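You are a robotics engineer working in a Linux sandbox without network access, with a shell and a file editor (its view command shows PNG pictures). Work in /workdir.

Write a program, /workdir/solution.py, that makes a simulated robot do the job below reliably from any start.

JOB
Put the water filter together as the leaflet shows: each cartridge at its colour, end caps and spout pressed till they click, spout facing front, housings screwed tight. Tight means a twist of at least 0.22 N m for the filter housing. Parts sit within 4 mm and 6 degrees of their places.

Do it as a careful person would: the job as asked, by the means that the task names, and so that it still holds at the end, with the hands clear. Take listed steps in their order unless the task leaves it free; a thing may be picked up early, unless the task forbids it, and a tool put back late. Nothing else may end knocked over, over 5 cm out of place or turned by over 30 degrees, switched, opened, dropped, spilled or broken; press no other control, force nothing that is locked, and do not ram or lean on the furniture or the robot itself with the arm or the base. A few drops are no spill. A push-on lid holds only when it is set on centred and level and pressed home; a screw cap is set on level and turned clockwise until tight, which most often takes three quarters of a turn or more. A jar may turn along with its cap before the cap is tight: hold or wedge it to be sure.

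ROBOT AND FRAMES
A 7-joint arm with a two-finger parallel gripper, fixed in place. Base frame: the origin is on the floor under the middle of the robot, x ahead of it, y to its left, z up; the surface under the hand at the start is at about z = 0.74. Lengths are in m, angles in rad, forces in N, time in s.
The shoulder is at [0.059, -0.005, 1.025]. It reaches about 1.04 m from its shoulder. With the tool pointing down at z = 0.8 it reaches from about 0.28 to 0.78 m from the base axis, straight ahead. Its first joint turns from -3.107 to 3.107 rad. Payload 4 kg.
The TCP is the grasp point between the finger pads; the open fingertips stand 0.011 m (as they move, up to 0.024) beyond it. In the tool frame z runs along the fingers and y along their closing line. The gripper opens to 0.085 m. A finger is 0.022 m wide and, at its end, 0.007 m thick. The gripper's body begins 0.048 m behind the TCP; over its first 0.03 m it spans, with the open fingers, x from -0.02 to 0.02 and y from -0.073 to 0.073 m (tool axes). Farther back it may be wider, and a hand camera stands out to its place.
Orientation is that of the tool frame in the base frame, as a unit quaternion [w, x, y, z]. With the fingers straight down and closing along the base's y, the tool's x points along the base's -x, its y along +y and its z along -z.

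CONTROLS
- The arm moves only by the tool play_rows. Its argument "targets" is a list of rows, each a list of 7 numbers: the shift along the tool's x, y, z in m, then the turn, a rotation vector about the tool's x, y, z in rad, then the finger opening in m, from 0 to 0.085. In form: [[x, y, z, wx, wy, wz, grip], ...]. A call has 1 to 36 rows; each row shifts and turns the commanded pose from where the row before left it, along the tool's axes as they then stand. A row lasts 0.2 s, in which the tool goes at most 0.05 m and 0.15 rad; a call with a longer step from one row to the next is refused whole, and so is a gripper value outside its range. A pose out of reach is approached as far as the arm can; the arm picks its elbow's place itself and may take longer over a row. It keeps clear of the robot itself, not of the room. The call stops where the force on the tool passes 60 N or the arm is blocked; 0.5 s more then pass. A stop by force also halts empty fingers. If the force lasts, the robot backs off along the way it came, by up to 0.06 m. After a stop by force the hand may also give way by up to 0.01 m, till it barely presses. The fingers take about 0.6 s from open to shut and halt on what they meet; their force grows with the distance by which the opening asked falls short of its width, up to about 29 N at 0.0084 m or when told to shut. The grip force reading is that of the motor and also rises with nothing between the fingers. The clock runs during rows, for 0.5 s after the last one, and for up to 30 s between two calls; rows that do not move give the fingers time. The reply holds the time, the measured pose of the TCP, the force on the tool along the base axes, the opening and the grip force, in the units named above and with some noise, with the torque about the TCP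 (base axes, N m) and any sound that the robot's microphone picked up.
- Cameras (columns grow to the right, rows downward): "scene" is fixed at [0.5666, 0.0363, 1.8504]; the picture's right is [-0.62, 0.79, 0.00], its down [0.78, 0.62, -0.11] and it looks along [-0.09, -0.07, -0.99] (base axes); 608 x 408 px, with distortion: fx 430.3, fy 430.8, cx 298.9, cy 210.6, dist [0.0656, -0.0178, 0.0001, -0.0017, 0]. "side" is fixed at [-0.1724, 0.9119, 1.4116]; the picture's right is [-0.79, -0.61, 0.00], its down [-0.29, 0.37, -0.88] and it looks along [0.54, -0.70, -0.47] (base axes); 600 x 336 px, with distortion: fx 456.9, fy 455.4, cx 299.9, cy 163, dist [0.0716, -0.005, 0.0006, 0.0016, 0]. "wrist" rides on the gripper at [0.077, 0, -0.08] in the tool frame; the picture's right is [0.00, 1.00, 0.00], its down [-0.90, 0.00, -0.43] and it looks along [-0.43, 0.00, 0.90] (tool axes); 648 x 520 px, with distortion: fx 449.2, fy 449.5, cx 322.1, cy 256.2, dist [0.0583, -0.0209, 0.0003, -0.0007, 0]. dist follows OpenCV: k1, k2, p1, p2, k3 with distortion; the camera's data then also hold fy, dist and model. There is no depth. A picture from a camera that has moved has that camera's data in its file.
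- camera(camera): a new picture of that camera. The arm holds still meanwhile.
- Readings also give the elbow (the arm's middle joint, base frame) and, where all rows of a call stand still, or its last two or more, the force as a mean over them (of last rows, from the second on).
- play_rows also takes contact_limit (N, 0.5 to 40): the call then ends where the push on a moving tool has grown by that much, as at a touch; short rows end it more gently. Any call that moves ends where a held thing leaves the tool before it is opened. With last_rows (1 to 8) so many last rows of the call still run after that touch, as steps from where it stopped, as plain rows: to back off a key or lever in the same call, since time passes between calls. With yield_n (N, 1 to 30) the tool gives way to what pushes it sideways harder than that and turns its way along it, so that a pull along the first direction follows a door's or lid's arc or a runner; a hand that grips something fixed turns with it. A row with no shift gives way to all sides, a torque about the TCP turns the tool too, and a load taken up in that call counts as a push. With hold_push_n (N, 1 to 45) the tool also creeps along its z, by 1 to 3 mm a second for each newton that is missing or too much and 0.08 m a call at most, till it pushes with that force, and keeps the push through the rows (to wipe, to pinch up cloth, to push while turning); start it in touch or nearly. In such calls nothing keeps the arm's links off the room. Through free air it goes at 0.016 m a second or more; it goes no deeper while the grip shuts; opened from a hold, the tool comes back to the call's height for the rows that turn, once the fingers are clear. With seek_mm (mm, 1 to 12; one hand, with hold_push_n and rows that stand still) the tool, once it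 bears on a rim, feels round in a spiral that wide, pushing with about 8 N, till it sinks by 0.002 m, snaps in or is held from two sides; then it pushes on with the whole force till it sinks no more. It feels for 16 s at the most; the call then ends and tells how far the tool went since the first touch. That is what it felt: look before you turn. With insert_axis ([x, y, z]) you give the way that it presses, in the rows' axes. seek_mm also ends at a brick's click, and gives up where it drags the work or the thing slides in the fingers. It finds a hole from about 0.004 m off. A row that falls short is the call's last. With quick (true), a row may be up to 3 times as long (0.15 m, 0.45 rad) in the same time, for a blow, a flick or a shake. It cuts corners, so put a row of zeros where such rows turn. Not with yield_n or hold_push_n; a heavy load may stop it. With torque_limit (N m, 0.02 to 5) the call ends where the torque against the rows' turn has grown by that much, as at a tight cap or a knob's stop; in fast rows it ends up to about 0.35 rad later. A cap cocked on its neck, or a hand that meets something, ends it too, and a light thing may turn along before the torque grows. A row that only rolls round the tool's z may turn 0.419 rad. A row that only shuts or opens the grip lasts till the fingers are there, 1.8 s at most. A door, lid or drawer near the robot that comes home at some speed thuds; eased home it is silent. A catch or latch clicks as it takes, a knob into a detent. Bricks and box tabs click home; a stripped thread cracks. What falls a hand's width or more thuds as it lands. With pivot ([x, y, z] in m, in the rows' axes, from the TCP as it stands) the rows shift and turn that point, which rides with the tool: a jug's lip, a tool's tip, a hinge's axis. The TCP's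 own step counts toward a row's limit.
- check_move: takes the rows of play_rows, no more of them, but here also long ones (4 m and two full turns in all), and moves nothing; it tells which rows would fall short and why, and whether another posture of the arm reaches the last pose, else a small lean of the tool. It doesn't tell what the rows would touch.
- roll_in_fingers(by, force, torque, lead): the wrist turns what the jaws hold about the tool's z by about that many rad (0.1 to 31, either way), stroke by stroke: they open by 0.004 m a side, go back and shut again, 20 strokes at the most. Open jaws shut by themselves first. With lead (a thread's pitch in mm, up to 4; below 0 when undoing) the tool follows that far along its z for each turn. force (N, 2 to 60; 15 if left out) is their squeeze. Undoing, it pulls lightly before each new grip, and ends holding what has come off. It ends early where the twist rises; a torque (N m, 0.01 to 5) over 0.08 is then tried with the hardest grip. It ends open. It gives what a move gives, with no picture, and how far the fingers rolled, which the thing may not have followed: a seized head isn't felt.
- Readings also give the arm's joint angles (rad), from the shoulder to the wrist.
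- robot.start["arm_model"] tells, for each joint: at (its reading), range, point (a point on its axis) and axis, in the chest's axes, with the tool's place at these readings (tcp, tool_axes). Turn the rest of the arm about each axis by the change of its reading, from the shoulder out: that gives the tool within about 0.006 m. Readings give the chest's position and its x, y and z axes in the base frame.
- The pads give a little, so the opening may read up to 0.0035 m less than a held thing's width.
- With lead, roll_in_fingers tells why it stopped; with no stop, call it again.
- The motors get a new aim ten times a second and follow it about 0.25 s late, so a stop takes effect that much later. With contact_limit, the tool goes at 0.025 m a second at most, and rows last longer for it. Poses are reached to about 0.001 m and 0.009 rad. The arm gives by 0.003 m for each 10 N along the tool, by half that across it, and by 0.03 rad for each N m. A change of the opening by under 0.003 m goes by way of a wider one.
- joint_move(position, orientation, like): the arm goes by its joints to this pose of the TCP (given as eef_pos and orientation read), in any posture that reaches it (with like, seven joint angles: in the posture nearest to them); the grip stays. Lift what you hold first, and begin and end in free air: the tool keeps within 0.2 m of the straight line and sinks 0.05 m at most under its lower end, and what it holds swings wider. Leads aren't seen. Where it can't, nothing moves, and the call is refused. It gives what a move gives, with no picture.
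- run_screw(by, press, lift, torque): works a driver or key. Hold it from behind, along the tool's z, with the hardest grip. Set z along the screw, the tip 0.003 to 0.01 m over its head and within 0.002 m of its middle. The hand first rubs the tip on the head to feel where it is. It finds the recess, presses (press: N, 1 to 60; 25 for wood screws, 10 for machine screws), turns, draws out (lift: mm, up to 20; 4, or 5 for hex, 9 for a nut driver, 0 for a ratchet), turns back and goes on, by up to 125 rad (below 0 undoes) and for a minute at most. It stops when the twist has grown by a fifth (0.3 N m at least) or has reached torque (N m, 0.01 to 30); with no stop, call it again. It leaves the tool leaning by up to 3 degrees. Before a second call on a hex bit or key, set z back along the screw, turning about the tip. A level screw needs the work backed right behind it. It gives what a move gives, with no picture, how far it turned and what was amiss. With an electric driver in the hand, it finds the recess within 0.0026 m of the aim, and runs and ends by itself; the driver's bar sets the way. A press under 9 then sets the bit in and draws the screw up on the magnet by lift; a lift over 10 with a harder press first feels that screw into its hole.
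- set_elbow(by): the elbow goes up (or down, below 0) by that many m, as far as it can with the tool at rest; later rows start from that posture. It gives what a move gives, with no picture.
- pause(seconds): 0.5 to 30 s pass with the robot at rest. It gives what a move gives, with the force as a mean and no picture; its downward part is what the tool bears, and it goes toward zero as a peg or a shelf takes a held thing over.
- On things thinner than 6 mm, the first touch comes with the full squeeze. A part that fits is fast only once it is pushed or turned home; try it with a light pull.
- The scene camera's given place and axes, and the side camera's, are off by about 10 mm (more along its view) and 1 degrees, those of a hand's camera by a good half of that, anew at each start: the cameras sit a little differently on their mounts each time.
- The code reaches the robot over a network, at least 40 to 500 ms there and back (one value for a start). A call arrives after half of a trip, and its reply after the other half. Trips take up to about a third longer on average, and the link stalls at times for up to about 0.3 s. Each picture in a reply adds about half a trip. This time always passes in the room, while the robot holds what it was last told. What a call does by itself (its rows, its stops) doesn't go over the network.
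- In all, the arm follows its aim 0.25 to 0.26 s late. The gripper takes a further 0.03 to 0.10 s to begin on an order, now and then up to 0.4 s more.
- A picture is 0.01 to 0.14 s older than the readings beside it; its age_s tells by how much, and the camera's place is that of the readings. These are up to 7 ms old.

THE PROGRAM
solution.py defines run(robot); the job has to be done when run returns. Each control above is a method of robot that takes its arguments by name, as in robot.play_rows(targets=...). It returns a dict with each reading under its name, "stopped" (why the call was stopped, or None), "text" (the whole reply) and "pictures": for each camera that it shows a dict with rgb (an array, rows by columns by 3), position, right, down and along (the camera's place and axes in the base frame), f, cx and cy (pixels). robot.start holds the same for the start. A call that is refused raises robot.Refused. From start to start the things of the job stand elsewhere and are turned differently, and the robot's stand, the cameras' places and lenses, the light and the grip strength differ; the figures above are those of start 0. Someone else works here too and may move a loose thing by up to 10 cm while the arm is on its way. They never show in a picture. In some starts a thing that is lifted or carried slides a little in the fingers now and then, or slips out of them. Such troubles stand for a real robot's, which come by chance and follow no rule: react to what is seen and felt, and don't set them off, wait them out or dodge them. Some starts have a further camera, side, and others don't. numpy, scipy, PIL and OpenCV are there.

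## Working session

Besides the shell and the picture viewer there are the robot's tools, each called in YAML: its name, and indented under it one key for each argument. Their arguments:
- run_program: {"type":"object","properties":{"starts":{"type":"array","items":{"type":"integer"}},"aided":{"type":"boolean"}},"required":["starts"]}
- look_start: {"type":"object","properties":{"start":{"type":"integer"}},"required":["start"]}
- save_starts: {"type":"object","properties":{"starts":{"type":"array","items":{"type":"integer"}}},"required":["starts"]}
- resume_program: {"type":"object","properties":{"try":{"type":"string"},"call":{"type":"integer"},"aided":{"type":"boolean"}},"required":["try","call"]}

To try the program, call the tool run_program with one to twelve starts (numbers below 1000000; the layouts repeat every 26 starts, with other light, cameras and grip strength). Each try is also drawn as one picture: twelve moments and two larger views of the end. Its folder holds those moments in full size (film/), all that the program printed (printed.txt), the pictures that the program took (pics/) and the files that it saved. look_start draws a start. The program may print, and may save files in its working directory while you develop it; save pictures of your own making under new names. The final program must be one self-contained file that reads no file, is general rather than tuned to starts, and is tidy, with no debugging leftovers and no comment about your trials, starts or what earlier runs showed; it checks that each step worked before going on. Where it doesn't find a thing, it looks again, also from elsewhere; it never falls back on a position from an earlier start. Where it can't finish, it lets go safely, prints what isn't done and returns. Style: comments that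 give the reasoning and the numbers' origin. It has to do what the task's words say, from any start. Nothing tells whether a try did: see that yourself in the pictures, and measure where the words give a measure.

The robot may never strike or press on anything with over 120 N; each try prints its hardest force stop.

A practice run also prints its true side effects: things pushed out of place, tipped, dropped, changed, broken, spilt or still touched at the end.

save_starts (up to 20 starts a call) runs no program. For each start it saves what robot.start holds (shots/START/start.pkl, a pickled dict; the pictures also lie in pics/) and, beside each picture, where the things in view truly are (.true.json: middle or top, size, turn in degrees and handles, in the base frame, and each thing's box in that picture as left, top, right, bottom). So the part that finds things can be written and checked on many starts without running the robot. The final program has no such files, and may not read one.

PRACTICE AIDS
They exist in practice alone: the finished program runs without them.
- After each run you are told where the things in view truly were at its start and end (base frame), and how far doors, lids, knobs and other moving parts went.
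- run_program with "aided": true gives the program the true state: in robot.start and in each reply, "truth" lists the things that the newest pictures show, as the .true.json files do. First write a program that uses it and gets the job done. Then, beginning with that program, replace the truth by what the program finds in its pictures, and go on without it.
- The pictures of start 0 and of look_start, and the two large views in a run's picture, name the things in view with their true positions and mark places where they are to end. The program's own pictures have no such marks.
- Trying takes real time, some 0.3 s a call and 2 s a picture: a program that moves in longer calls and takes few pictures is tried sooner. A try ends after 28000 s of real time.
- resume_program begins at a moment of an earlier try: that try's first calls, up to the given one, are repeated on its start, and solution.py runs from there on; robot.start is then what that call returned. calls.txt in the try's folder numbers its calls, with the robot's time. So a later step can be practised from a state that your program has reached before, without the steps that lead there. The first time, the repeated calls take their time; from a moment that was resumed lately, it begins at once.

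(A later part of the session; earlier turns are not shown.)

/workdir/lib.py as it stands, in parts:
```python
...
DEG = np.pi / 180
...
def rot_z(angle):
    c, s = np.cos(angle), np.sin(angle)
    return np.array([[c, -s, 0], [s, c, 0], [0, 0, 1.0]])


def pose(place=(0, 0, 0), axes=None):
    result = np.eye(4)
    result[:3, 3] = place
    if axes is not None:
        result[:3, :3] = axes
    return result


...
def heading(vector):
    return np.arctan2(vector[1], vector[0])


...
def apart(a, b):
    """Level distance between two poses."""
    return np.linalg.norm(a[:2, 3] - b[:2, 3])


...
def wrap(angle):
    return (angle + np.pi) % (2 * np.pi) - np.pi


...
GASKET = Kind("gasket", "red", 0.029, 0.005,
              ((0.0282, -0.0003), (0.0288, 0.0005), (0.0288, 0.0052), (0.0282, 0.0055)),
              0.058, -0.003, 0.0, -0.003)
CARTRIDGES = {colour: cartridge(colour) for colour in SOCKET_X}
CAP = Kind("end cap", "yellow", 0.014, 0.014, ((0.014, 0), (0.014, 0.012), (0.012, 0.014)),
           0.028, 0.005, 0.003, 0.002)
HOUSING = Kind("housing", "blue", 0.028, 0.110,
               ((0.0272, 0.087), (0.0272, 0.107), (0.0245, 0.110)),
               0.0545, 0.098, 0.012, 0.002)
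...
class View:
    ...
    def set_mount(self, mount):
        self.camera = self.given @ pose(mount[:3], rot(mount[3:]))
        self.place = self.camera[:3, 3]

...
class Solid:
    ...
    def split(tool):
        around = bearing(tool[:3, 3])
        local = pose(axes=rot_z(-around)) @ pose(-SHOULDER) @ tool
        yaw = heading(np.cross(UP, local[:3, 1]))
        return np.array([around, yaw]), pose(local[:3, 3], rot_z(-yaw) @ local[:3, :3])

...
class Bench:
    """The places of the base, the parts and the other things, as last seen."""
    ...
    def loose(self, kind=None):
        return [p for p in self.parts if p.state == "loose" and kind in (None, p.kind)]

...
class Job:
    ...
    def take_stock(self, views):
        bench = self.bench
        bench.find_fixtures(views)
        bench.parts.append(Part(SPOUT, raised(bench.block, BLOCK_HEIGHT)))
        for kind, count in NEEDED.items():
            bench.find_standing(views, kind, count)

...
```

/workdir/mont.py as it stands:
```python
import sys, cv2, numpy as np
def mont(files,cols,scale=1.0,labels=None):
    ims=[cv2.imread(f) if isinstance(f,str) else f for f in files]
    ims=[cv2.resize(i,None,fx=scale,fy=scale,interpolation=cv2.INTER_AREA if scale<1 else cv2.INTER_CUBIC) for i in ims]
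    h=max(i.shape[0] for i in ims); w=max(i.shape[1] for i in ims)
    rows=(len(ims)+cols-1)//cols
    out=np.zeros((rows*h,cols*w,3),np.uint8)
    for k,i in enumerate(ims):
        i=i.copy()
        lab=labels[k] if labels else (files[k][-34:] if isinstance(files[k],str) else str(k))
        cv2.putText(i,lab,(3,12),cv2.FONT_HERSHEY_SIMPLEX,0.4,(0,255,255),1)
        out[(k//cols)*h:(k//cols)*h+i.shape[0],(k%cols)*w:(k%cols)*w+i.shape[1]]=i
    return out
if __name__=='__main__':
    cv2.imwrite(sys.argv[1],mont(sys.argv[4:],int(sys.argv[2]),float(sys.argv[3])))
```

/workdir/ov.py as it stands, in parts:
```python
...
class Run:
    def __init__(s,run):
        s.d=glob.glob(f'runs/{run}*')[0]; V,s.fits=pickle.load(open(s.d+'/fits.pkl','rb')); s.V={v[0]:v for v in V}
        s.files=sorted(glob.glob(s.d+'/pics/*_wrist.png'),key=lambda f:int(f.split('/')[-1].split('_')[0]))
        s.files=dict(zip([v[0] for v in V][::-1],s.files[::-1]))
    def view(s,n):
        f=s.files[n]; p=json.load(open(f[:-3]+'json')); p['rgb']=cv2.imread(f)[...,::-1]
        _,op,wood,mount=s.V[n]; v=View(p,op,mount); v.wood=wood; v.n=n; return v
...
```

run_program:
  starts: [0,2,3,5,7,9,10,12,15,18,22,24]
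  aided: true

```text
start 0: the program ran to its end; ended at 56 s after 21 calls; force stops 0; side effects: none; picture: runs/014_start0/film.png
truly, at the start (base frame, m): water filter base middle [0.431, 0.007, 0.763], turned -8.0 degrees; housing gasket middle [0.427, 0.345, 0.758], turned -70.0 degrees; sediment cartridge middle [0.681, 0.256, 0.786], turned -94.0 degrees; housing gasket middle [0.456, 0.265, 0.758], turned -70.0 degrees; carbon cartridge middle [0.667, 0.319, 0.786], turned -47.0 degrees; housing gasket middle [0.484, 0.185, 0.758], turned -70.0 degrees; mineral cartridge middle [0.692, 0.114, 0.786], turned -93.0 degrees; cartridge end cap middle [0.579, 0.313, 0.747], turned -100.0 degrees; filter housing middle [0.416, -0.346, 0.795], turned 97.0 degrees; cartridge end cap middle [0.676, 0.192, 0.747], turned -75.0 degrees; filter housing middle [0.536, -0.393, 0.795], turned -69.0 degrees; cartridge end cap middle [0.606, 0.195, 0.747], turned -101.0 degrees; filter housing middle [0.657, -0.373, 0.795], turned -99.0 degrees; filter spout middle [0.65, -0.515, 0.831], turned -83.0 degrees; spout block middle [0.665, -0.514, 0.752], turned -83.0 degrees
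truly, at the end (base frame, m): water filter base middle [0.431, 0.007, 0.763], turned -8.0 degrees; housing gasket middle [0.427, 0.345, 0.758], turned -70.0 degrees; sediment cartridge middle [0.681, 0.256, 0.786], turned -94.0 degrees; housing gasket middle [0.456, 0.265, 0.758], turned -70.0 degrees; carbon cartridge middle [0.667, 0.319, 0.786], turned -47.0 degrees; housing gasket middle [0.484, 0.185, 0.758], turned -70.0 degrees; mineral cartridge middle [0.692, 0.114, 0.786], turned -93.0 degrees; cartridge end cap middle [0.579, 0.313, 0.747], turned -100.0 degrees; filter housing middle [0.416, -0.346, 0.795], turned 97.0 degrees; cartridge end cap middle [0.676, 0.192, 0.747], turned -75.0 degrees; filter housing middle [0.536, -0.393, 0.795], turned -69.0 degrees; cartridge end cap middle [0.606, 0.195, 0.747], turned -101.0 degrees; filter housing middle [0.657, -0.373, 0.795], turned -99.0 degrees; filter spout middle [0.65, -0.515, 0.831], turned -83.0 degrees; gasket rest middle [0.456, 0.265, 0.748], turned -70.0 degrees

start 2: the program ran to its end; ended at 50 s after 21 calls; force stops 0; side effects: none; picture: runs/014_start2/film.png
truly, at the start (base frame, m): water filter base middle [0.555, 0.03, 0.763], turned 9.0 degrees; housing gasket middle [0.479, 0.445, 0.758], turned -82.0 degrees; sediment cartridge middle [0.761, 0.315, 0.786], turned -108.0 degrees; housing gasket middle [0.491, 0.361, 0.758], turned -82.0 degrees; carbon cartridge middle [0.698, 0.424, 0.786], turned -104.0 degrees; housing gasket middle [0.504, 0.277, 0.758], turned -82.0 degrees; mineral cartridge middle [0.677, 0.246, 0.786], turned -127.0 degrees; cartridge end cap middle [0.597, 0.392, 0.747], turned -169.0 degrees; filter housing middle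 [0.556, -0.169, 0.795], turned -24.0 degrees; cartridge end cap middle [0.67, 0.319, 0.747], turned -99.0 degrees; filter housing middle [0.508, -0.319, 0.795], turned -140.0 degrees; cartridge end cap middle [0.595, 0.31, 0.747], turned -112.0 degrees; filter housing middle [0.651, -0.138, 0.795], turned -71.0 degrees; filter spout middle [0.71, -0.412, 0.831], turned -112.0 degrees; gasket rest middle [0.491, 0.361, 0.748], turned -82.0 degrees
truly, at the end (base frame, m): water filter base middle [0.555, 0.03, 0.763], turned 9.0 degrees; housing gasket middle [0.479, 0.445, 0.758], turned -82.0 degrees; sediment cartridge middle [0.761, 0.315, 0.786], turned -108.0 degrees; housing gasket middle [0.491, 0.361, 0.758], turned -82.0 degrees; carbon cartridge middle [0.698, 0.424, 0.786], turned -104.0 degrees; housing gasket middle [0.504, 0.277, 0.758], turned -82.0 degrees; mineral cartridge middle [0.677, 0.246, 0.786], turned -127.0 degrees; cartridge end cap middle [0.597, 0.392, 0.747], turned -169.0 degrees; filter housing middle [0.556, -0.169, 0.795], turned -24.0 degrees; cartridge end cap middle [0.67, 0.319, 0.747], turned -99.0 degrees; filter housing middle [0.508, -0.319, 0.795], turned -140.0 degrees; cartridge end cap middle [0.595, 0.31, 0.747], turned -112.0 degrees; filter housing middle [0.651, -0.138, 0.795], turned -71.0 degrees; filter spout middle [0.71, -0.412, 0.831], turned -112.0 degrees; water filter leaflet middle [0.918, -0.003, 0.873], turned -86.0 degrees; gasket rest middle [0.491, 0.361, 0.748], turned -82.0 degrees

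start 3: the program ran to its end; ended at 47 s after 21 calls; force stops 0; side effects: none; picture: runs/014_start3/film.png
truly, at the start (base frame, m): water filter base middle [0.482, -0.014, 0.763], turned 43.0 degrees; housing gasket middle [0.472, 0.393, 0.758], turned -77.0 degrees; sediment cartridge middle [0.793, 0.174, 0.786], turned -58.0 degrees; housing gasket middle [0.491, 0.31, 0.758], turned -77.0 degrees; carbon cartridge middle [0.86, 0.304, 0.786], turned -127.0 degrees; housing gasket middle [0.511, 0.227, 0.758], turned -77.0 degrees; mineral cartridge middle [0.709, 0.197, 0.786], turned -23.0 degrees; cartridge end cap middle [0.609, 0.368, 0.747], turned -79.0 degrees; filter housing middle [0.488, -0.242, 0.795], turned -54.0 degrees; cartridge end cap middle [0.608, 0.192, 0.747], turned -85.0 degrees; filter housing middle [0.567, -0.359, 0.795], turned -106.0 degrees; cartridge end cap middle [0.701, 0.134, 0.747], turned -78.0 degrees; filter housing middle [0.6, -0.252, 0.795], turned -103.0 degrees; filter spout middle [0.645, -0.478, 0.831], turned -96.0 degrees; spout block middle [0.659, -0.479, 0.752], turned -96.0 degrees
truly, at the end (base frame, m): water filter base middle [0.482, -0.014, 0.763], turned 43.0 degrees; housing gasket middle [0.472, 0.393, 0.758], turned -77.0 degrees; sediment cartridge middle [0.793, 0.174, 0.786], turned -58.0 degrees; housing gasket middle [0.491, 0.31, 0.758], turned -77.0 degrees; carbon cartridge middle [0.86, 0.304, 0.786], turned -127.0 degrees; housing gasket middle [0.511, 0.227, 0.758], turned -77.0 degrees; mineral cartridge middle [0.709, 0.197, 0.786], turned -23.0 degrees; cartridge end cap middle [0.609, 0.368, 0.747], turned -79.0 degrees; filter housing middle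 [0.488, -0.242, 0.795], turned -54.0 degrees; cartridge end cap middle [0.608, 0.192, 0.747], turned -85.0 degrees; filter housing middle [0.567, -0.359, 0.795], turned -106.0 degrees; cartridge end cap middle [0.701, 0.134, 0.747], turned -78.0 degrees; filter housing middle [0.6, -0.252, 0.795], turned -103.0 degrees; filter spout middle [0.645, -0.478, 0.831], turned -96.0 degrees; gasket rest middle [0.491, 0.31, 0.748], turned -77.0 degrees; water filter leaflet middle [0.893, -0.147, 0.873], turned -109.0 degrees

start 5: the program ran to its end; ended at 51 s after 20 calls; force stops 0; side effects: none; picture: runs/014_start5/film.png
truly, at the start (base frame, m): water filter base middle [0.479, -0.006, 0.763], turned 150.0 degrees; housing gasket middle [0.451, 0.404, 0.758], turned -102.0 degrees; sediment cartridge middle [0.711, 0.24, 0.786], turned -102.0 degrees; housing gasket middle [0.434, 0.321, 0.758], turned -102.0 degrees; carbon cartridge middle [0.789, 0.421, 0.786], turned -91.0 degrees; housing gasket middle [0.417, 0.238, 0.758], turned -102.0 degrees; mineral cartridge middle [0.551, 0.169, 0.786], turned -71.0 degrees; cartridge end cap middle [0.649, 0.411, 0.747], turned -53.0 degrees; filter housing middle [0.426, -0.199, 0.795], turned -60.0 degrees; cartridge end cap middle [0.653, 0.329, 0.747], turned -29.0 degrees; filter housing middle [0.419, -0.312, 0.795], turned 32.0 degrees; cartridge end cap middle [0.542, 0.266, 0.747], turned -66.0 degrees; filter housing middle [0.698, -0.234, 0.795], turned -83.0 degrees; filter spout middle [0.608, -0.42, 0.831], turned -91.0 degrees; gasket rest middle [0.434, 0.321, 0.748], turned -102.0 degrees
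truly, at the end (base frame, m): water filter base middle [0.479, -0.006, 0.763], turned 150.0 degrees; housing gasket middle [0.451, 0.404, 0.758], turned -102.0 degrees; sediment cartridge middle [0.711, 0.24, 0.786], turned -102.0 degrees; housing gasket middle [0.434, 0.321, 0.758], turned -102.0 degrees; carbon cartridge middle [0.789, 0.421, 0.786], turned -91.0 degrees; housing gasket middle [0.417, 0.238, 0.758], turned -102.0 degrees; mineral cartridge middle [0.551, 0.169, 0.786], turned -71.0 degrees; cartridge end cap middle [0.649, 0.411, 0.747], turned -53.0 degrees; filter housing middle [0.426, -0.199, 0.795], turned -60.0 degrees; cartridge end cap middle [0.653, 0.329, 0.747], turned -29.0 degrees; filter housing middle [0.419, -0.312, 0.795], turned 32.0 degrees; cartridge end cap middle [0.542, 0.266, 0.747], turned -66.0 degrees; filter housing middle [0.698, -0.234, 0.795], turned -83.0 degrees; filter spout middle [0.608, -0.42, 0.831], turned -91.0 degrees; gasket rest middle [0.434, 0.321, 0.748], turned -102.0 degrees; water filter leaflet middle [0.866, -0.054, 0.873], turned -92.0 degrees

start 7: the program ran to its end; ended at 47 s after 20 calls; force stops 0; side effects: none; picture: runs/014_start7/film.png
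truly, at the start (base frame, m): water filter base middle [0.453, -0.099, 0.763], turned -15.0 degrees; housing gasket middle [0.486, 0.296, 0.758], turned -117.0 degrees; sediment cartridge middle [0.666, 0.209, 0.786], turned -94.0 degrees; housing gasket middle [0.447, 0.22, 0.758], turned -117.0 degrees; carbon cartridge middle [0.707, 0.365, 0.786], turned -113.0 degrees; housing gasket middle [0.408, 0.145, 0.758], turned -117.0 degrees; mineral cartridge middle [0.668, 0.077, 0.786], turned 58.0 degrees; cartridge end cap middle [0.499, 0.412, 0.747], turned -86.0 degrees; filter housing middle [0.433, -0.299, 0.795], turned 145.0 degrees; cartridge end cap middle [0.65, 0.267, 0.747], turned 32.0 degrees; filter housing middle [0.549, -0.406, 0.795], turned -75.0 degrees; cartridge end cap middle [0.572, 0.142, 0.747], turned -122.0 degrees; filter housing middle [0.6, -0.291, 0.795], turned -8.0 degrees; filter spout middle [0.709, -0.451, 0.831], turned -108.0 degrees; gasket rest middle [0.447, 0.22, 0.748], turned -117.0 degrees
truly, at the end (base frame, m): water filter base middle [0.453, -0.099, 0.763], turned -15.0 degrees; housing gasket middle [0.486, 0.296, 0.758], turned -117.0 degrees; sediment cartridge middle [0.666, 0.209, 0.786], turned -94.0 degrees; housing gasket middle [0.447, 0.22, 0.758], turned -117.0 degrees; carbon cartridge middle [0.707, 0.365, 0.786], turned -113.0 degrees; housing gasket middle [0.408, 0.145, 0.758], turned -117.0 degrees; mineral cartridge middle [0.668, 0.077, 0.786], turned 58.0 degrees; cartridge end cap middle [0.499, 0.412, 0.747], turned -86.0 degrees; filter housing middle [0.433, -0.299, 0.795], turned 145.0 degrees; cartridge end cap middle [0.65, 0.267, 0.747], turned 32.0 degrees; filter housing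 middle [0.549, -0.406, 0.795], turned -75.0 degrees; cartridge end cap middle [0.572, 0.142, 0.747], turned -122.0 degrees; filter housing middle [0.6, -0.291, 0.795], turned -8.0 degrees; filter spout middle [0.709, -0.451, 0.831], turned -108.0 degrees; gasket rest middle [0.447, 0.22, 0.748], turned -117.0 degrees; water filter leaflet middle [0.847, 0.073, 0.873], turned -87.0 degrees

start 9: the program ran to its end; ended at 60 s after 22 calls; force stops 0; side effects: none; picture: runs/014_start9/film.png
truly, at the start (base frame, m): water filter base middle [0.594, -0.052, 0.763], turned -3.0 degrees; housing gasket middle [0.486, 0.353, 0.758], turned -57.0 degrees; sediment cartridge middle [0.781, 0.254, 0.786], turned -95.0 degrees; housing gasket middle [0.533, 0.282, 0.758], turned -57.0 degrees; carbon cartridge middle [0.765, 0.357, 0.786], turned -93.0 degrees; housing gasket middle [0.579, 0.211, 0.758], turned -57.0 degrees; mineral cartridge middle [0.763, 0.064, 0.786], turned 155.0 degrees; cartridge end cap middle [0.709, 0.319, 0.747], turned -99.0 degrees; filter housing middle [0.519, -0.332, 0.795], turned -99.0 degrees; cartridge end cap middle [0.696, 0.264, 0.747], turned -106.0 degrees; filter housing middle [0.64, -0.459, 0.795], turned -102.0 degrees; cartridge end cap middle [0.6, 0.115, 0.747], turned -112.0 degrees; filter housing middle [0.63, -0.336, 0.795], turned -69.0 degrees; filter spout middle [0.744, -0.468, 0.831], turned -128.0 degrees
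truly, at the end (base frame, m): water filter base middle [0.594, -0.052, 0.763], turned -3.0 degrees; housing gasket middle [0.486, 0.353, 0.758], turned -57.0 degrees; sediment cartridge middle [0.781, 0.254, 0.786], turned -95.0 degrees; housing gasket middle [0.533, 0.282, 0.758], turned -57.0 degrees; carbon cartridge middle [0.765, 0.357, 0.786], turned -93.0 degrees; housing gasket middle [0.579, 0.211, 0.758], turned -57.0 degrees; mineral cartridge middle [0.763, 0.064, 0.786], turned 155.0 degrees; cartridge end cap middle [0.709, 0.319, 0.747], turned -99.0 degrees; filter housing middle [0.519, -0.332, 0.795], turned -99.0 degrees; cartridge end cap middle [0.696, 0.264, 0.747], turned -106.0 degrees; filter housing middle [0.64, -0.459, 0.795], turned -102.0 degrees; cartridge end cap middle [0.6, 0.115, 0.747], turned -112.0 degrees; filter housing middle [0.63, -0.336, 0.795], turned -69.0 degrees; filter spout middle [0.744, -0.468, 0.831], turned -128.0 degrees; water filter leaflet middle [0.949, 0.037, 0.873], turned -91.0 degrees; gasket rest middle [0.533, 0.282, 0.748], turned -57.0 degrees

start 10: the program ran to its end; ended at 43 s after 20 calls; force stops 0; side effects: none; picture: runs/014_start10/film.png
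truly, at the start (base frame, m): water filter base middle [0.448, 0.158, 0.763], turned -143.0 degrees; housing gasket middle [0.497, 0.556, 0.758], turned -96.0 degrees; sediment cartridge middle [0.698, 0.315, 0.786], turned -34.0 degrees; housing gasket middle [0.488, 0.472, 0.758], turned -96.0 degrees; carbon cartridge middle [0.722, 0.485, 0.786], turned -78.0 degrees; housing gasket middle [0.478, 0.387, 0.758], turned -96.0 degrees; mineral cartridge middle [0.77, 0.315, 0.786], turned -71.0 degrees; cartridge end cap middle [0.655, 0.459, 0.747], turned -105.0 degrees; filter housing middle [0.403, -0.09, 0.795], turned -86.0 degrees; cartridge end cap middle [0.583, 0.428, 0.747], turned -119.0 degrees; filter housing middle [0.51, -0.115, 0.795], turned -61.0 degrees; cartridge end cap middle [0.617, 0.374, 0.747], turned -67.0 degrees; filter housing middle [0.666, -0.046, 0.795], turned -106.0 degrees; filter spout middle [0.532, -0.319, 0.831], turned -85.0 degrees; gasket rest middle [0.488, 0.472, 0.748], turned -96.0 degrees
truly, at the end (base frame, m): water filter base middle [0.448, 0.158, 0.763], turned -143.0 degrees; housing gasket middle [0.497, 0.556, 0.758], turned -96.0 degrees; sediment cartridge middle [0.698, 0.315, 0.786], turned -34.0 degrees; housing gasket middle [0.488, 0.472, 0.758], turned -96.0 degrees; carbon cartridge middle [0.722, 0.485, 0.786], turned -78.0 degrees; housing gasket middle [0.478, 0.387, 0.758], turned -96.0 degrees; mineral cartridge middle [0.77, 0.315, 0.786], turned -71.0 degrees; cartridge end cap middle [0.655, 0.459, 0.747], turned -105.0 degrees; filter housing middle [0.403, -0.09, 0.795], turned -86.0 degrees; cartridge end cap middle [0.583, 0.428, 0.747], turned -119.0 degrees; filter housing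 middle [0.51, -0.115, 0.795], turned -61.0 degrees; cartridge end cap middle [0.617, 0.374, 0.747], turned -67.0 degrees; filter housing middle [0.666, -0.046, 0.795], turned -106.0 degrees; filter spout middle [0.532, -0.319, 0.831], turned -85.0 degrees; gasket rest middle [0.488, 0.472, 0.748], turned -96.0 degrees

start 12: the program ran to its end; ended at 52 s after 22 calls; force stops 0; side effects: none; picture: runs/014_start12/film.png
truly, at the start (base frame, m): water filter base middle [0.45, -0.015, 0.763], turned -179.0 degrees; housing gasket middle [0.443, 0.338, 0.758], turned -112.0 degrees; sediment cartridge middle [0.759, 0.269, 0.786], turned -96.0 degrees; housing gasket middle [0.411, 0.259, 0.758], turned -112.0 degrees; carbon cartridge middle [0.757, 0.339, 0.786], turned -102.0 degrees; housing gasket middle [0.379, 0.181, 0.758], turned -112.0 degrees; mineral cartridge middle [0.67, 0.211, 0.786], turned 143.0 degrees; cartridge end cap middle [0.561, 0.356, 0.747], turned -99.0 degrees; filter housing middle [0.497, -0.199, 0.795], turned -92.0 degrees; cartridge end cap middle [0.543, 0.27, 0.747], turned 81.0 degrees; filter housing middle [0.42, -0.349, 0.795], turned -93.0 degrees; cartridge end cap middle [0.591, 0.165, 0.747], turned -66.0 degrees; filter housing middle [0.607, -0.233, 0.795], turned -92.0 degrees; filter spout middle [0.553, -0.457, 0.831], turned -90.0 degrees; gasket rest middle [0.411, 0.259, 0.748], turned -112.0 degrees
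truly, at the end (base frame, m): water filter base middle [0.45, -0.015, 0.763], turned -179.0 degrees; housing gasket middle [0.443, 0.338, 0.758], turned -112.0 degrees; sediment cartridge middle [0.759, 0.269, 0.786], turned -96.0 degrees; housing gasket middle [0.411, 0.259, 0.758], turned -112.0 degrees; carbon cartridge middle [0.757, 0.339, 0.786], turned -102.0 degrees; housing gasket middle [0.379, 0.181, 0.758], turned -112.0 degrees; mineral cartridge middle [0.67, 0.211, 0.786], turned 143.0 degrees; cartridge end cap middle [0.561, 0.356, 0.747], turned -99.0 degrees; filter housing middle [0.497, -0.199, 0.795], turned -92.0 degrees; cartridge end cap middle [0.543, 0.27, 0.747], turned 81.0 degrees; filter housing middle [0.42, -0.349, 0.795], turned -93.0 degrees; cartridge end cap middle [0.591, 0.165, 0.747], turned -66.0 degrees; filter housing middle [0.607, -0.233, 0.795], turned -92.0 degrees; filter spout middle [0.553, -0.457, 0.831], turned -90.0 degrees; gasket rest middle [0.411, 0.259, 0.748], turned -112.0 degrees

start 15: the program ran to its end; ended at 46 s after 20 calls; force stops 0; side effects: none; picture: runs/014_start15/film.png
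truly, at the start (base frame, m): water filter base middle [0.549, 0.136, 0.763], turned 87.0 degrees; housing gasket middle [0.409, 0.553, 0.758], turned -63.0 degrees; sediment cartridge middle [0.796, 0.393, 0.786], turned 162.0 degrees; housing gasket middle [0.447, 0.477, 0.758], turned -63.0 degrees; carbon cartridge middle [0.717, 0.513, 0.786], turned -72.0 degrees; housing gasket middle [0.486, 0.402, 0.758], turned -63.0 degrees; mineral cartridge middle [0.679, 0.322, 0.786], turned -60.0 degrees; cartridge end cap middle [0.581, 0.531, 0.747], turned -94.0 degrees; filter housing middle [0.439, -0.116, 0.795], turned -64.0 degrees; cartridge end cap middle [0.603, 0.445, 0.747], turned -60.0 degrees; filter housing middle [0.516, -0.23, 0.795], turned -87.0 degrees; cartridge end cap middle [0.574, 0.387, 0.747], turned -57.0 degrees; filter housing middle [0.619, -0.146, 0.795], turned -83.0 degrees; filter spout middle [0.608, -0.282, 0.831], turned -93.0 degrees; gasket rest middle [0.447, 0.477, 0.748], turned -63.0 degrees
truly, at the end (base frame, m): water filter base middle [0.549, 0.136, 0.763], turned 87.0 degrees; housing gasket middle [0.409, 0.553, 0.758], turned -63.0 degrees; sediment cartridge middle [0.796, 0.393, 0.786], turned 162.0 degrees; housing gasket middle [0.447, 0.477, 0.758], turned -63.0 degrees; carbon cartridge middle [0.717, 0.513, 0.786], turned -72.0 degrees; housing gasket middle [0.486, 0.402, 0.758], turned -63.0 degrees; mineral cartridge middle [0.679, 0.322, 0.786], turned -60.0 degrees; cartridge end cap middle [0.581, 0.531, 0.747], turned -94.0 degrees; filter housing middle [0.439, -0.116, 0.795], turned -64.0 degrees; cartridge end cap middle [0.603, 0.445, 0.747], turned -60.0 degrees; filter housing middle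 [0.516, -0.23, 0.795], turned -87.0 degrees; cartridge end cap middle [0.574, 0.387, 0.747], turned -57.0 degrees; filter housing middle [0.619, -0.146, 0.795], turned -83.0 degrees; filter spout middle [0.608, -0.282, 0.831], turned -93.0 degrees; water filter leaflet middle [0.821, 0.019, 0.873], turned -79.0 degrees; gasket rest middle [0.447, 0.477, 0.748], turned -63.0 degrees

start 18: the program ran to its end; ended at 47 s after 21 calls; force stops 0; side effects: none; picture: runs/014_start18/film.png
truly, at the start (base frame, m): water filter base middle [0.422, -0.134, 0.763], turned 25.0 degrees; housing gasket middle [0.421, 0.345, 0.758], turned -66.0 degrees; sediment cartridge middle [0.777, 0.123, 0.786], turned -81.0 degrees; housing gasket middle [0.455, 0.268, 0.758], turned -66.0 degrees; carbon cartridge middle [0.744, 0.274, 0.786], turned -100.0 degrees; housing gasket middle [0.489, 0.19, 0.758], turned -66.0 degrees; mineral cartridge middle [0.61, 0.082, 0.786], turned 55.0 degrees; cartridge end cap middle [0.631, 0.362, 0.747], turned -97.0 degrees; filter housing middle [0.455, -0.31, 0.795], turned -99.0 degrees; cartridge end cap middle [0.678, 0.203, 0.747], turned -99.0 degrees; filter housing middle [0.53, -0.415, 0.795], turned 53.0 degrees; cartridge end cap middle [0.72, 0.104, 0.747], turned -108.0 degrees; filter housing middle [0.578, -0.323, 0.795], turned -88.0 degrees; filter spout middle [0.644, -0.524, 0.831], turned -115.0 degrees
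truly, at the end (base frame, m): water filter base middle [0.422, -0.134, 0.763], turned 25.0 degrees; housing gasket middle [0.421, 0.345, 0.758], turned -66.0 degrees; sediment cartridge middle [0.777, 0.123, 0.786], turned -81.0 degrees; housing gasket middle [0.455, 0.268, 0.758], turned -66.0 degrees; carbon cartridge middle [0.744, 0.274, 0.786], turned -100.0 degrees; housing gasket middle [0.489, 0.19, 0.758], turned -66.0 degrees; mineral cartridge middle [0.61, 0.082, 0.786], turned 55.0 degrees; cartridge end cap middle [0.631, 0.362, 0.747], turned -97.0 degrees; filter housing middle [0.455, -0.31, 0.795], turned -99.0 degrees; cartridge end cap middle [0.678, 0.203, 0.747], turned -99.0 degrees; filter housing middle [0.53, -0.415, 0.795], turned 53.0 degrees; cartridge end cap middle [0.72, 0.104, 0.747], turned -108.0 degrees; filter housing middle [0.578, -0.323, 0.795], turned -88.0 degrees; filter spout middle [0.644, -0.524, 0.831], turned -115.0 degrees; water filter leaflet middle [0.833, -0.196, 0.873], turned -105.0 degrees; gasket rest middle [0.455, 0.268, 0.748], turned -66.0 degrees

start 22: the program ran to its end; ended at 52 s after 22 calls; force stops 0; side effects: none; picture: runs/014_start22/film.png
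truly, at the start (base frame, m): water filter base middle [0.629, 0.012, 0.763], turned -62.0 degrees; housing gasket middle [0.463, 0.455, 0.758], turned -83.0 degrees; sediment cartridge middle [0.665, 0.348, 0.786], turned 117.0 degrees; housing gasket middle [0.473, 0.37, 0.758], turned -83.0 degrees; carbon cartridge middle [0.761, 0.394, 0.786], turned -77.0 degrees; housing gasket middle [0.484, 0.286, 0.758], turned -83.0 degrees; mineral cartridge middle [0.696, 0.235, 0.786], turned 156.0 degrees; cartridge end cap middle [0.734, 0.337, 0.747], turned -112.0 degrees; filter housing middle [0.439, -0.222, 0.795], turned -54.0 degrees; cartridge end cap middle [0.603, 0.321, 0.747], turned -71.0 degrees; filter housing middle [0.463, -0.327, 0.795], turned -90.0 degrees; cartridge end cap middle [0.602, 0.273, 0.747], turned -91.0 degrees; filter housing middle [0.667, -0.277, 0.795], turned -100.0 degrees; filter spout middle [0.667, -0.421, 0.831], turned -55.0 degrees; water filter leaflet middle [0.888, 0.003, 0.873], turned -88.0 degrees; spout block middle [0.679, -0.412, 0.752], turned -55.0 degrees
truly, at the end (base frame, m): water filter base middle [0.629, 0.012, 0.763], turned -62.0 degrees; housing gasket middle [0.463, 0.455, 0.758], turned -83.0 degrees; sediment cartridge middle [0.665, 0.348, 0.786], turned 117.0 degrees; housing gasket middle [0.473, 0.37, 0.758], turned -83.0 degrees; carbon cartridge middle [0.761, 0.394, 0.786], turned -77.0 degrees; housing gasket middle [0.484, 0.286, 0.758], turned -83.0 degrees; mineral cartridge middle [0.696, 0.235, 0.786], turned 156.0 degrees; cartridge end cap middle [0.734, 0.337, 0.747], turned -112.0 degrees; filter housing middle [0.439, -0.222, 0.795], turned -54.0 degrees; cartridge end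 cap middle [0.603, 0.321, 0.747], turned -71.0 degrees; filter housing middle [0.463, -0.327, 0.795], turned -90.0 degrees; cartridge end cap middle [0.602, 0.273, 0.747], turned -91.0 degrees; filter housing middle [0.667, -0.277, 0.795], turned -100.0 degrees; filter spout middle [0.667, -0.421, 0.831], turned -55.0 degrees; water filter leaflet middle [0.888, 0.003, 0.873], turned -88.0 degrees; gasket rest middle [0.473, 0.37, 0.748], turned -83.0 degrees

start 24: the program ran to its end; ended at 50 s after 20 calls; force stops 0; side effects: none; picture: runs/014_start24/film.png
truly, at the start (base frame, m): water filter base middle [0.542, 0.052, 0.763], turned -172.0 degrees; housing gasket middle [0.42, 0.53, 0.758], turned -97.0 degrees; sediment cartridge middle [0.754, 0.362, 0.786], turned 147.0 degrees; housing gasket middle [0.409, 0.446, 0.758], turned -97.0 degrees; carbon cartridge middle [0.664, 0.553, 0.786], turned -117.0 degrees; housing gasket middle [0.397, 0.362, 0.758], turned -97.0 degrees; mineral cartridge middle [0.681, 0.209, 0.786], turned 91.0 degrees; cartridge end cap middle [0.537, 0.463, 0.747], turned -70.0 degrees; filter housing middle [0.44, -0.086, 0.795], turned -68.0 degrees; cartridge end cap middle [0.652, 0.462, 0.747], turned -21.0 degrees; filter housing middle [0.419, -0.181, 0.795], turned -116.0 degrees; cartridge end cap middle [0.56, 0.379, 0.747], turned -107.0 degrees; filter housing middle [0.717, -0.161, 0.795], turned -89.0 degrees; filter spout middle [0.618, -0.34, 0.831], turned -124.0 degrees; gasket rest middle [0.409, 0.446, 0.748], turned -97.0 degrees
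truly, at the end (base frame, m): water filter base middle [0.542, 0.052, 0.763], turned -172.0 degrees; housing gasket middle [0.42, 0.53, 0.758], turned -97.0 degrees; sediment cartridge middle [0.754, 0.362, 0.786], turned 147.0 degrees; housing gasket middle [0.409, 0.446, 0.758], turned -97.0 degrees; carbon cartridge middle [0.664, 0.553, 0.786], turned -117.0 degrees; housing gasket middle [0.397, 0.362, 0.758], turned -97.0 degrees; mineral cartridge middle [0.681, 0.209, 0.786], turned 91.0 degrees; cartridge end cap middle [0.537, 0.463, 0.747], turned -70.0 degrees; filter housing middle [0.44, -0.086, 0.795], turned -68.0 degrees; cartridge end cap middle [0.652, 0.462, 0.747], turned -21.0 degrees; filter housing middle [0.419, -0.181, 0.795], turned -116.0 degrees; cartridge end cap middle [0.56, 0.379, 0.747], turned -107.0 degrees; filter housing middle [0.717, -0.161, 0.795], turned -89.0 degrees; filter spout middle [0.618, -0.34, 0.831], turned -124.0 degrees; water filter leaflet middle [0.888, 0.089, 0.873], turned -90.0 degrees; gasket rest middle [0.409, 0.446, 0.748], turned -97.0 degrees
```

```bash
cd /workdir; for d in runs/01[4-9]* runs/02*; do echo $d $(stat -c %y $d/log.txt | cut -c12-19) $(grep "fit_base<calibrate" $d/log.txt | cut -c25-200) $(grep -c "out of reach" $d/log.txt); done
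```

```text
runs/014_start0 19:42:41 ate grey q=0.95 seen=0.96 at=[418.1, 7.9, 766.7] d=[-12.4, -13.0, -1.3] r=[0.0, 0.0, -0.08] [6.2, 5.1, -4.5, -8.6, 10.8, -2.8] 0
runs/014_start10 19:41:49 ate grey q=0.95 seen=0.94 at=[457.2, 165.2, 767.6] d=[-2.5, -5.9, -0.4] r=[0.0, 0.0, -0.28] [1.0, 2.7, 2.8, -5.7, 6.7, 5.2] 0
runs/014_start12 19:42:07 ate grey q=0.98 seen=0.96 at=[461.7, -14.1, 767.5] d=[-5.8, -8.5, -0.5] r=[0.0, 0.0, 0.21] [1.7, 1.5, -2.4, -5.4, 10.8, -4.0] 0
runs/014_start15 19:41:56 ate grey q=0.97 seen=0.98 at=[548.6, 124.4, 768.0] d=[-5.9, 4.8, -0.0] r=[0.0, 0.0, -0.02] [0.6, 1.8, -13.2, -4.5, -3.0, -0.2] 0
runs/014_start18 19:41:11 ate grey q=0.99 seen=0.95 at=[411.7, -138.1, 767.8] d=[-7.5, -11.4, -0.2] r=[0.0, 0.0, 0.11] [7.7, 5.0, 11.0, 0.8, 6.3, -3.0] 0
runs/014_start2 19:41:24 ate grey q=0.99 seen=0.97 at=[543.0, 28.1, 768.1] d=[-3.0, 4.0, 0.1] r=[0.0, 0.0, -0.58] [-4.3, 2.3, -4.0, -0.6, 2.6, 9.6] 0
runs/014_start22 19:41:23 ate grey q=0.95 seen=0.97 at=[623.6, 23.5, 768.7] d=[-1.8, 0.7, 0.7] r=[0.0, 0.0, 0.26] [2.1, 0.8, 3.3, -2.0, -4.8, -3.4] 0
runs/014_start24 19:42:40 ate grey q=0.93 seen=0.97 at=[553.8, 53.2, 767.5] d=[4.6, -6.1, -0.5] r=[0.0, 0.0, -0.13] [5.1, -2.1, 1.2, 3.4, 1.9, 2.3] 0
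runs/014_start3 19:41:14 ate grey q=0.99 seen=0.97 at=[473.3, -22.1, 768.3] d=[-2.9, 2.3, 0.3] r=[0.0, 0.0, -0.79] [-4.1, 6.5, -5.3, 8.6, 7.6, 13.5] 0
runs/014_start5 19:42:05 ate grey q=0.99 seen=0.96 at=[489.6, -11.4, 768.0] d=[-1.4, -6.5, -0.0] r=[0.0, 0.0, 0.09] [2.5, -1.0, 0.2, -4.0, 6.1, -2.5] 0
runs/014_start7 19:42:33 ate grey q=0.95 seen=0.97 at=[441.2, -96.2, 767.7] d=[-3.9, 0.6, -0.3] r=[0.0, 0.0, -0.45] [-2.9, -3.7, -4.3, -8.4, 4.3, 9.4] 0
runs/014_start9 19:42:41 ate grey q=0.97 seen=0.97 at=[582.3, -51.2, 767.3] d=[-4.8, -0.7, -0.7] r=[0.0, 0.0, -0.37] [-3.1, -0.7, -7.2, -8.3, 5.1, 7.9] 0
runs/02*stat: cannot statx 'runs/02*/log.txt': No such file or directory
grep: runs/02*/log.txt: No such file or directory
grep: runs/02*/log.txt: No such file or directory
```

```bash
cd /workdir
cat > sv.py <<'E'
from ov import *
import time
NAMES={'housing gasket':GASKET,'cartridge end cap':CAP,'filter housing':HOUSING,'sediment cartridge':CARTRIDGES['white'],'carbon cartridge':CARTRIDGES['black'],'mineral cartridge':CARTRIDGES['green']}
def load(d,cal=True):
    R=Run(d[5:]+'/'); T,mount,base=pickle.load(open(d+'/survey.pkl','rb'))
    V=[R.view(n) for n in sorted(R.V)]
    for v in V: v.set_mount(mount if cal else np.zeros(6))
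    return V,T,base
def P(t,z,dyaw=0): return pose([t['centre'][0],t['centre'][1],z],rot_z((t['yaw']+dyaw)*DEG))
def fixtures(T):
    out={}
    for t in T:
        if t['name']=='spout block': out['block']=P(t,.74,270)@pose([-.015,0,0])
        if t['name']=='water filter leaflet': out['leaflet']=P(t,.74,90)@pose([-.0965,0,0])
        if t['name']=='gasket rest': out['rest']=P(t,.74)
    return out
DIRS=sorted(glob.glob('runs/014_*'),key=lambda d:int(d.split('start')[1]))
if __name__=='__main__':
  for d in DIRS:
    V,T,base=load(d); B=Bench(); B.base=base; j=Job.__new__(Job); j.bench=B; t0=time.time(); j.take_stock(V[:3]); o=[]
    for n,p in fixtures(T).items():
        q=getattr(B,n); o.append('%s %.0f/%.0f'%(n,apart(p,q)*1000,wrap(2*(heading(p[:,0])-heading(q[:,0])))/2/DEG if n=='rest' else wrap(heading(p[:,0])-heading(q[:,0]))/DEG))
    for n,k in NAMES.items():
        e=[min([np.hypot(*(p.pose[:2,3]-t['centre'][:2])) for p in B.loose(k)]+[9]) for t in T if t['name']==n]
        o.append('%s:%s'%(k.colour,','.join('%.1f'%(x*1000) if x<.01 else 'MISS' for x in e)))
    print(d[9:],' '.join(o),'%.1fs'%(time.time()-t0))
E
sed -i "s#glob.glob(f'runs/{run}\*')\[0\]#glob.glob(f'runs/{run}'+('' if run[-1]=='/' else '*'))[0]#" ov.py; python3 sv.py; python3 - <<'E'
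import sys; sys.path.insert(0,'/workdir')
from sv import *
ims=[]
for d in DIRS[:4]:
    V,T,b=load(d); ims+=[v.rgb[...,::-1].astype(np.uint8) for v in (V[2],V[0],V[1])]
cv2.imwrite('v/a.png',mont(ims,3,.75))
E
```

```text
start0 rest 1/0 red:0.8,0.9,0.5 yellow:1.3,1.3,1.4 blue:MISS,0.5,0.7 white:1.0 black:0.6 green:0.8 2.9s
start2 leaflet 2/1 rest 1/0 red:0.6,0.6,0.4 yellow:0.2,0.3,0.4 blue:0.9,MISS,0.6 white:0.5 black:0.5 green:0.5 3.0s
start3 rest 1/1 leaflet 7/-1 red:1.0,1.7,1.8 yellow:0.8,1.5,0.9 blue:MISS,1.0,MISS white:1.0 black:1.6 green:1.2 2.4s
start5 rest 2/0 leaflet 6/-2 red:1.3,0.7,0.8 yellow:1.8,1.7,1.5 blue:0.7,MISS,2.1 white:2.4 black:1.7 green:1.2 2.2s
start7 rest 2/1 leaflet 2/0 red:0.5,0.6,0.3 yellow:0.5,2.1,1.1 blue:MISS,MISS,MISS white:1.7 black:2.2 green:2.1 2.3s
start9 leaflet 5/-1 rest 1/-1 red:1.6,1.0,0.9 yellow:1.5,1.0,0.5 blue:0.4,0.5,MISS white:1.6 black:1.1 green:1.6 2.1s
start10 rest 2/0 red:0.1,0.7,0.5 yellow:1.2,0.6,0.6 blue:0.5,0.5,MISS white:1.2 black:1.5 green:1.2 2.3s
start12 rest 3/0 leaflet 8/1 red:1.0,1.6,0.9 yellow:1.5,1.1,1.1 blue:MISS,MISS,1.1 white:0.3 black:0.7 green:1.0 3.0s
start15 leaflet 10/2 rest 1/-1 red:1.3,1.9,1.3 yellow:0.7,1.3,1.3 blue:0.4,MISS,0.7 white:1.2 black:1.7 green:1.0 2.9s
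start18 leaflet 5/0 rest 2/0 red:1.7,0.9,1.1 yellow:2.2,2.0,2.4 blue:MISS,MISS,1.5 white:2.3 black:2.2 green:1.2 2.3s
start22 leaflet 9/-1 rest 1/-1 red:0.9,1.0,1.0 yellow:1.9,1.2,1.3 blue:MISS,MISS,1.0 white:1.4 black:1.4 green:1.0 2.3s
start24 leaflet 12/0 rest 1/1 red:0.5,0.5,1.2 yellow:1.6,0.7,0.9 blue:0.1,0.4,0.7 white:0.7 black:0.3 green:0.2 2.2s
```

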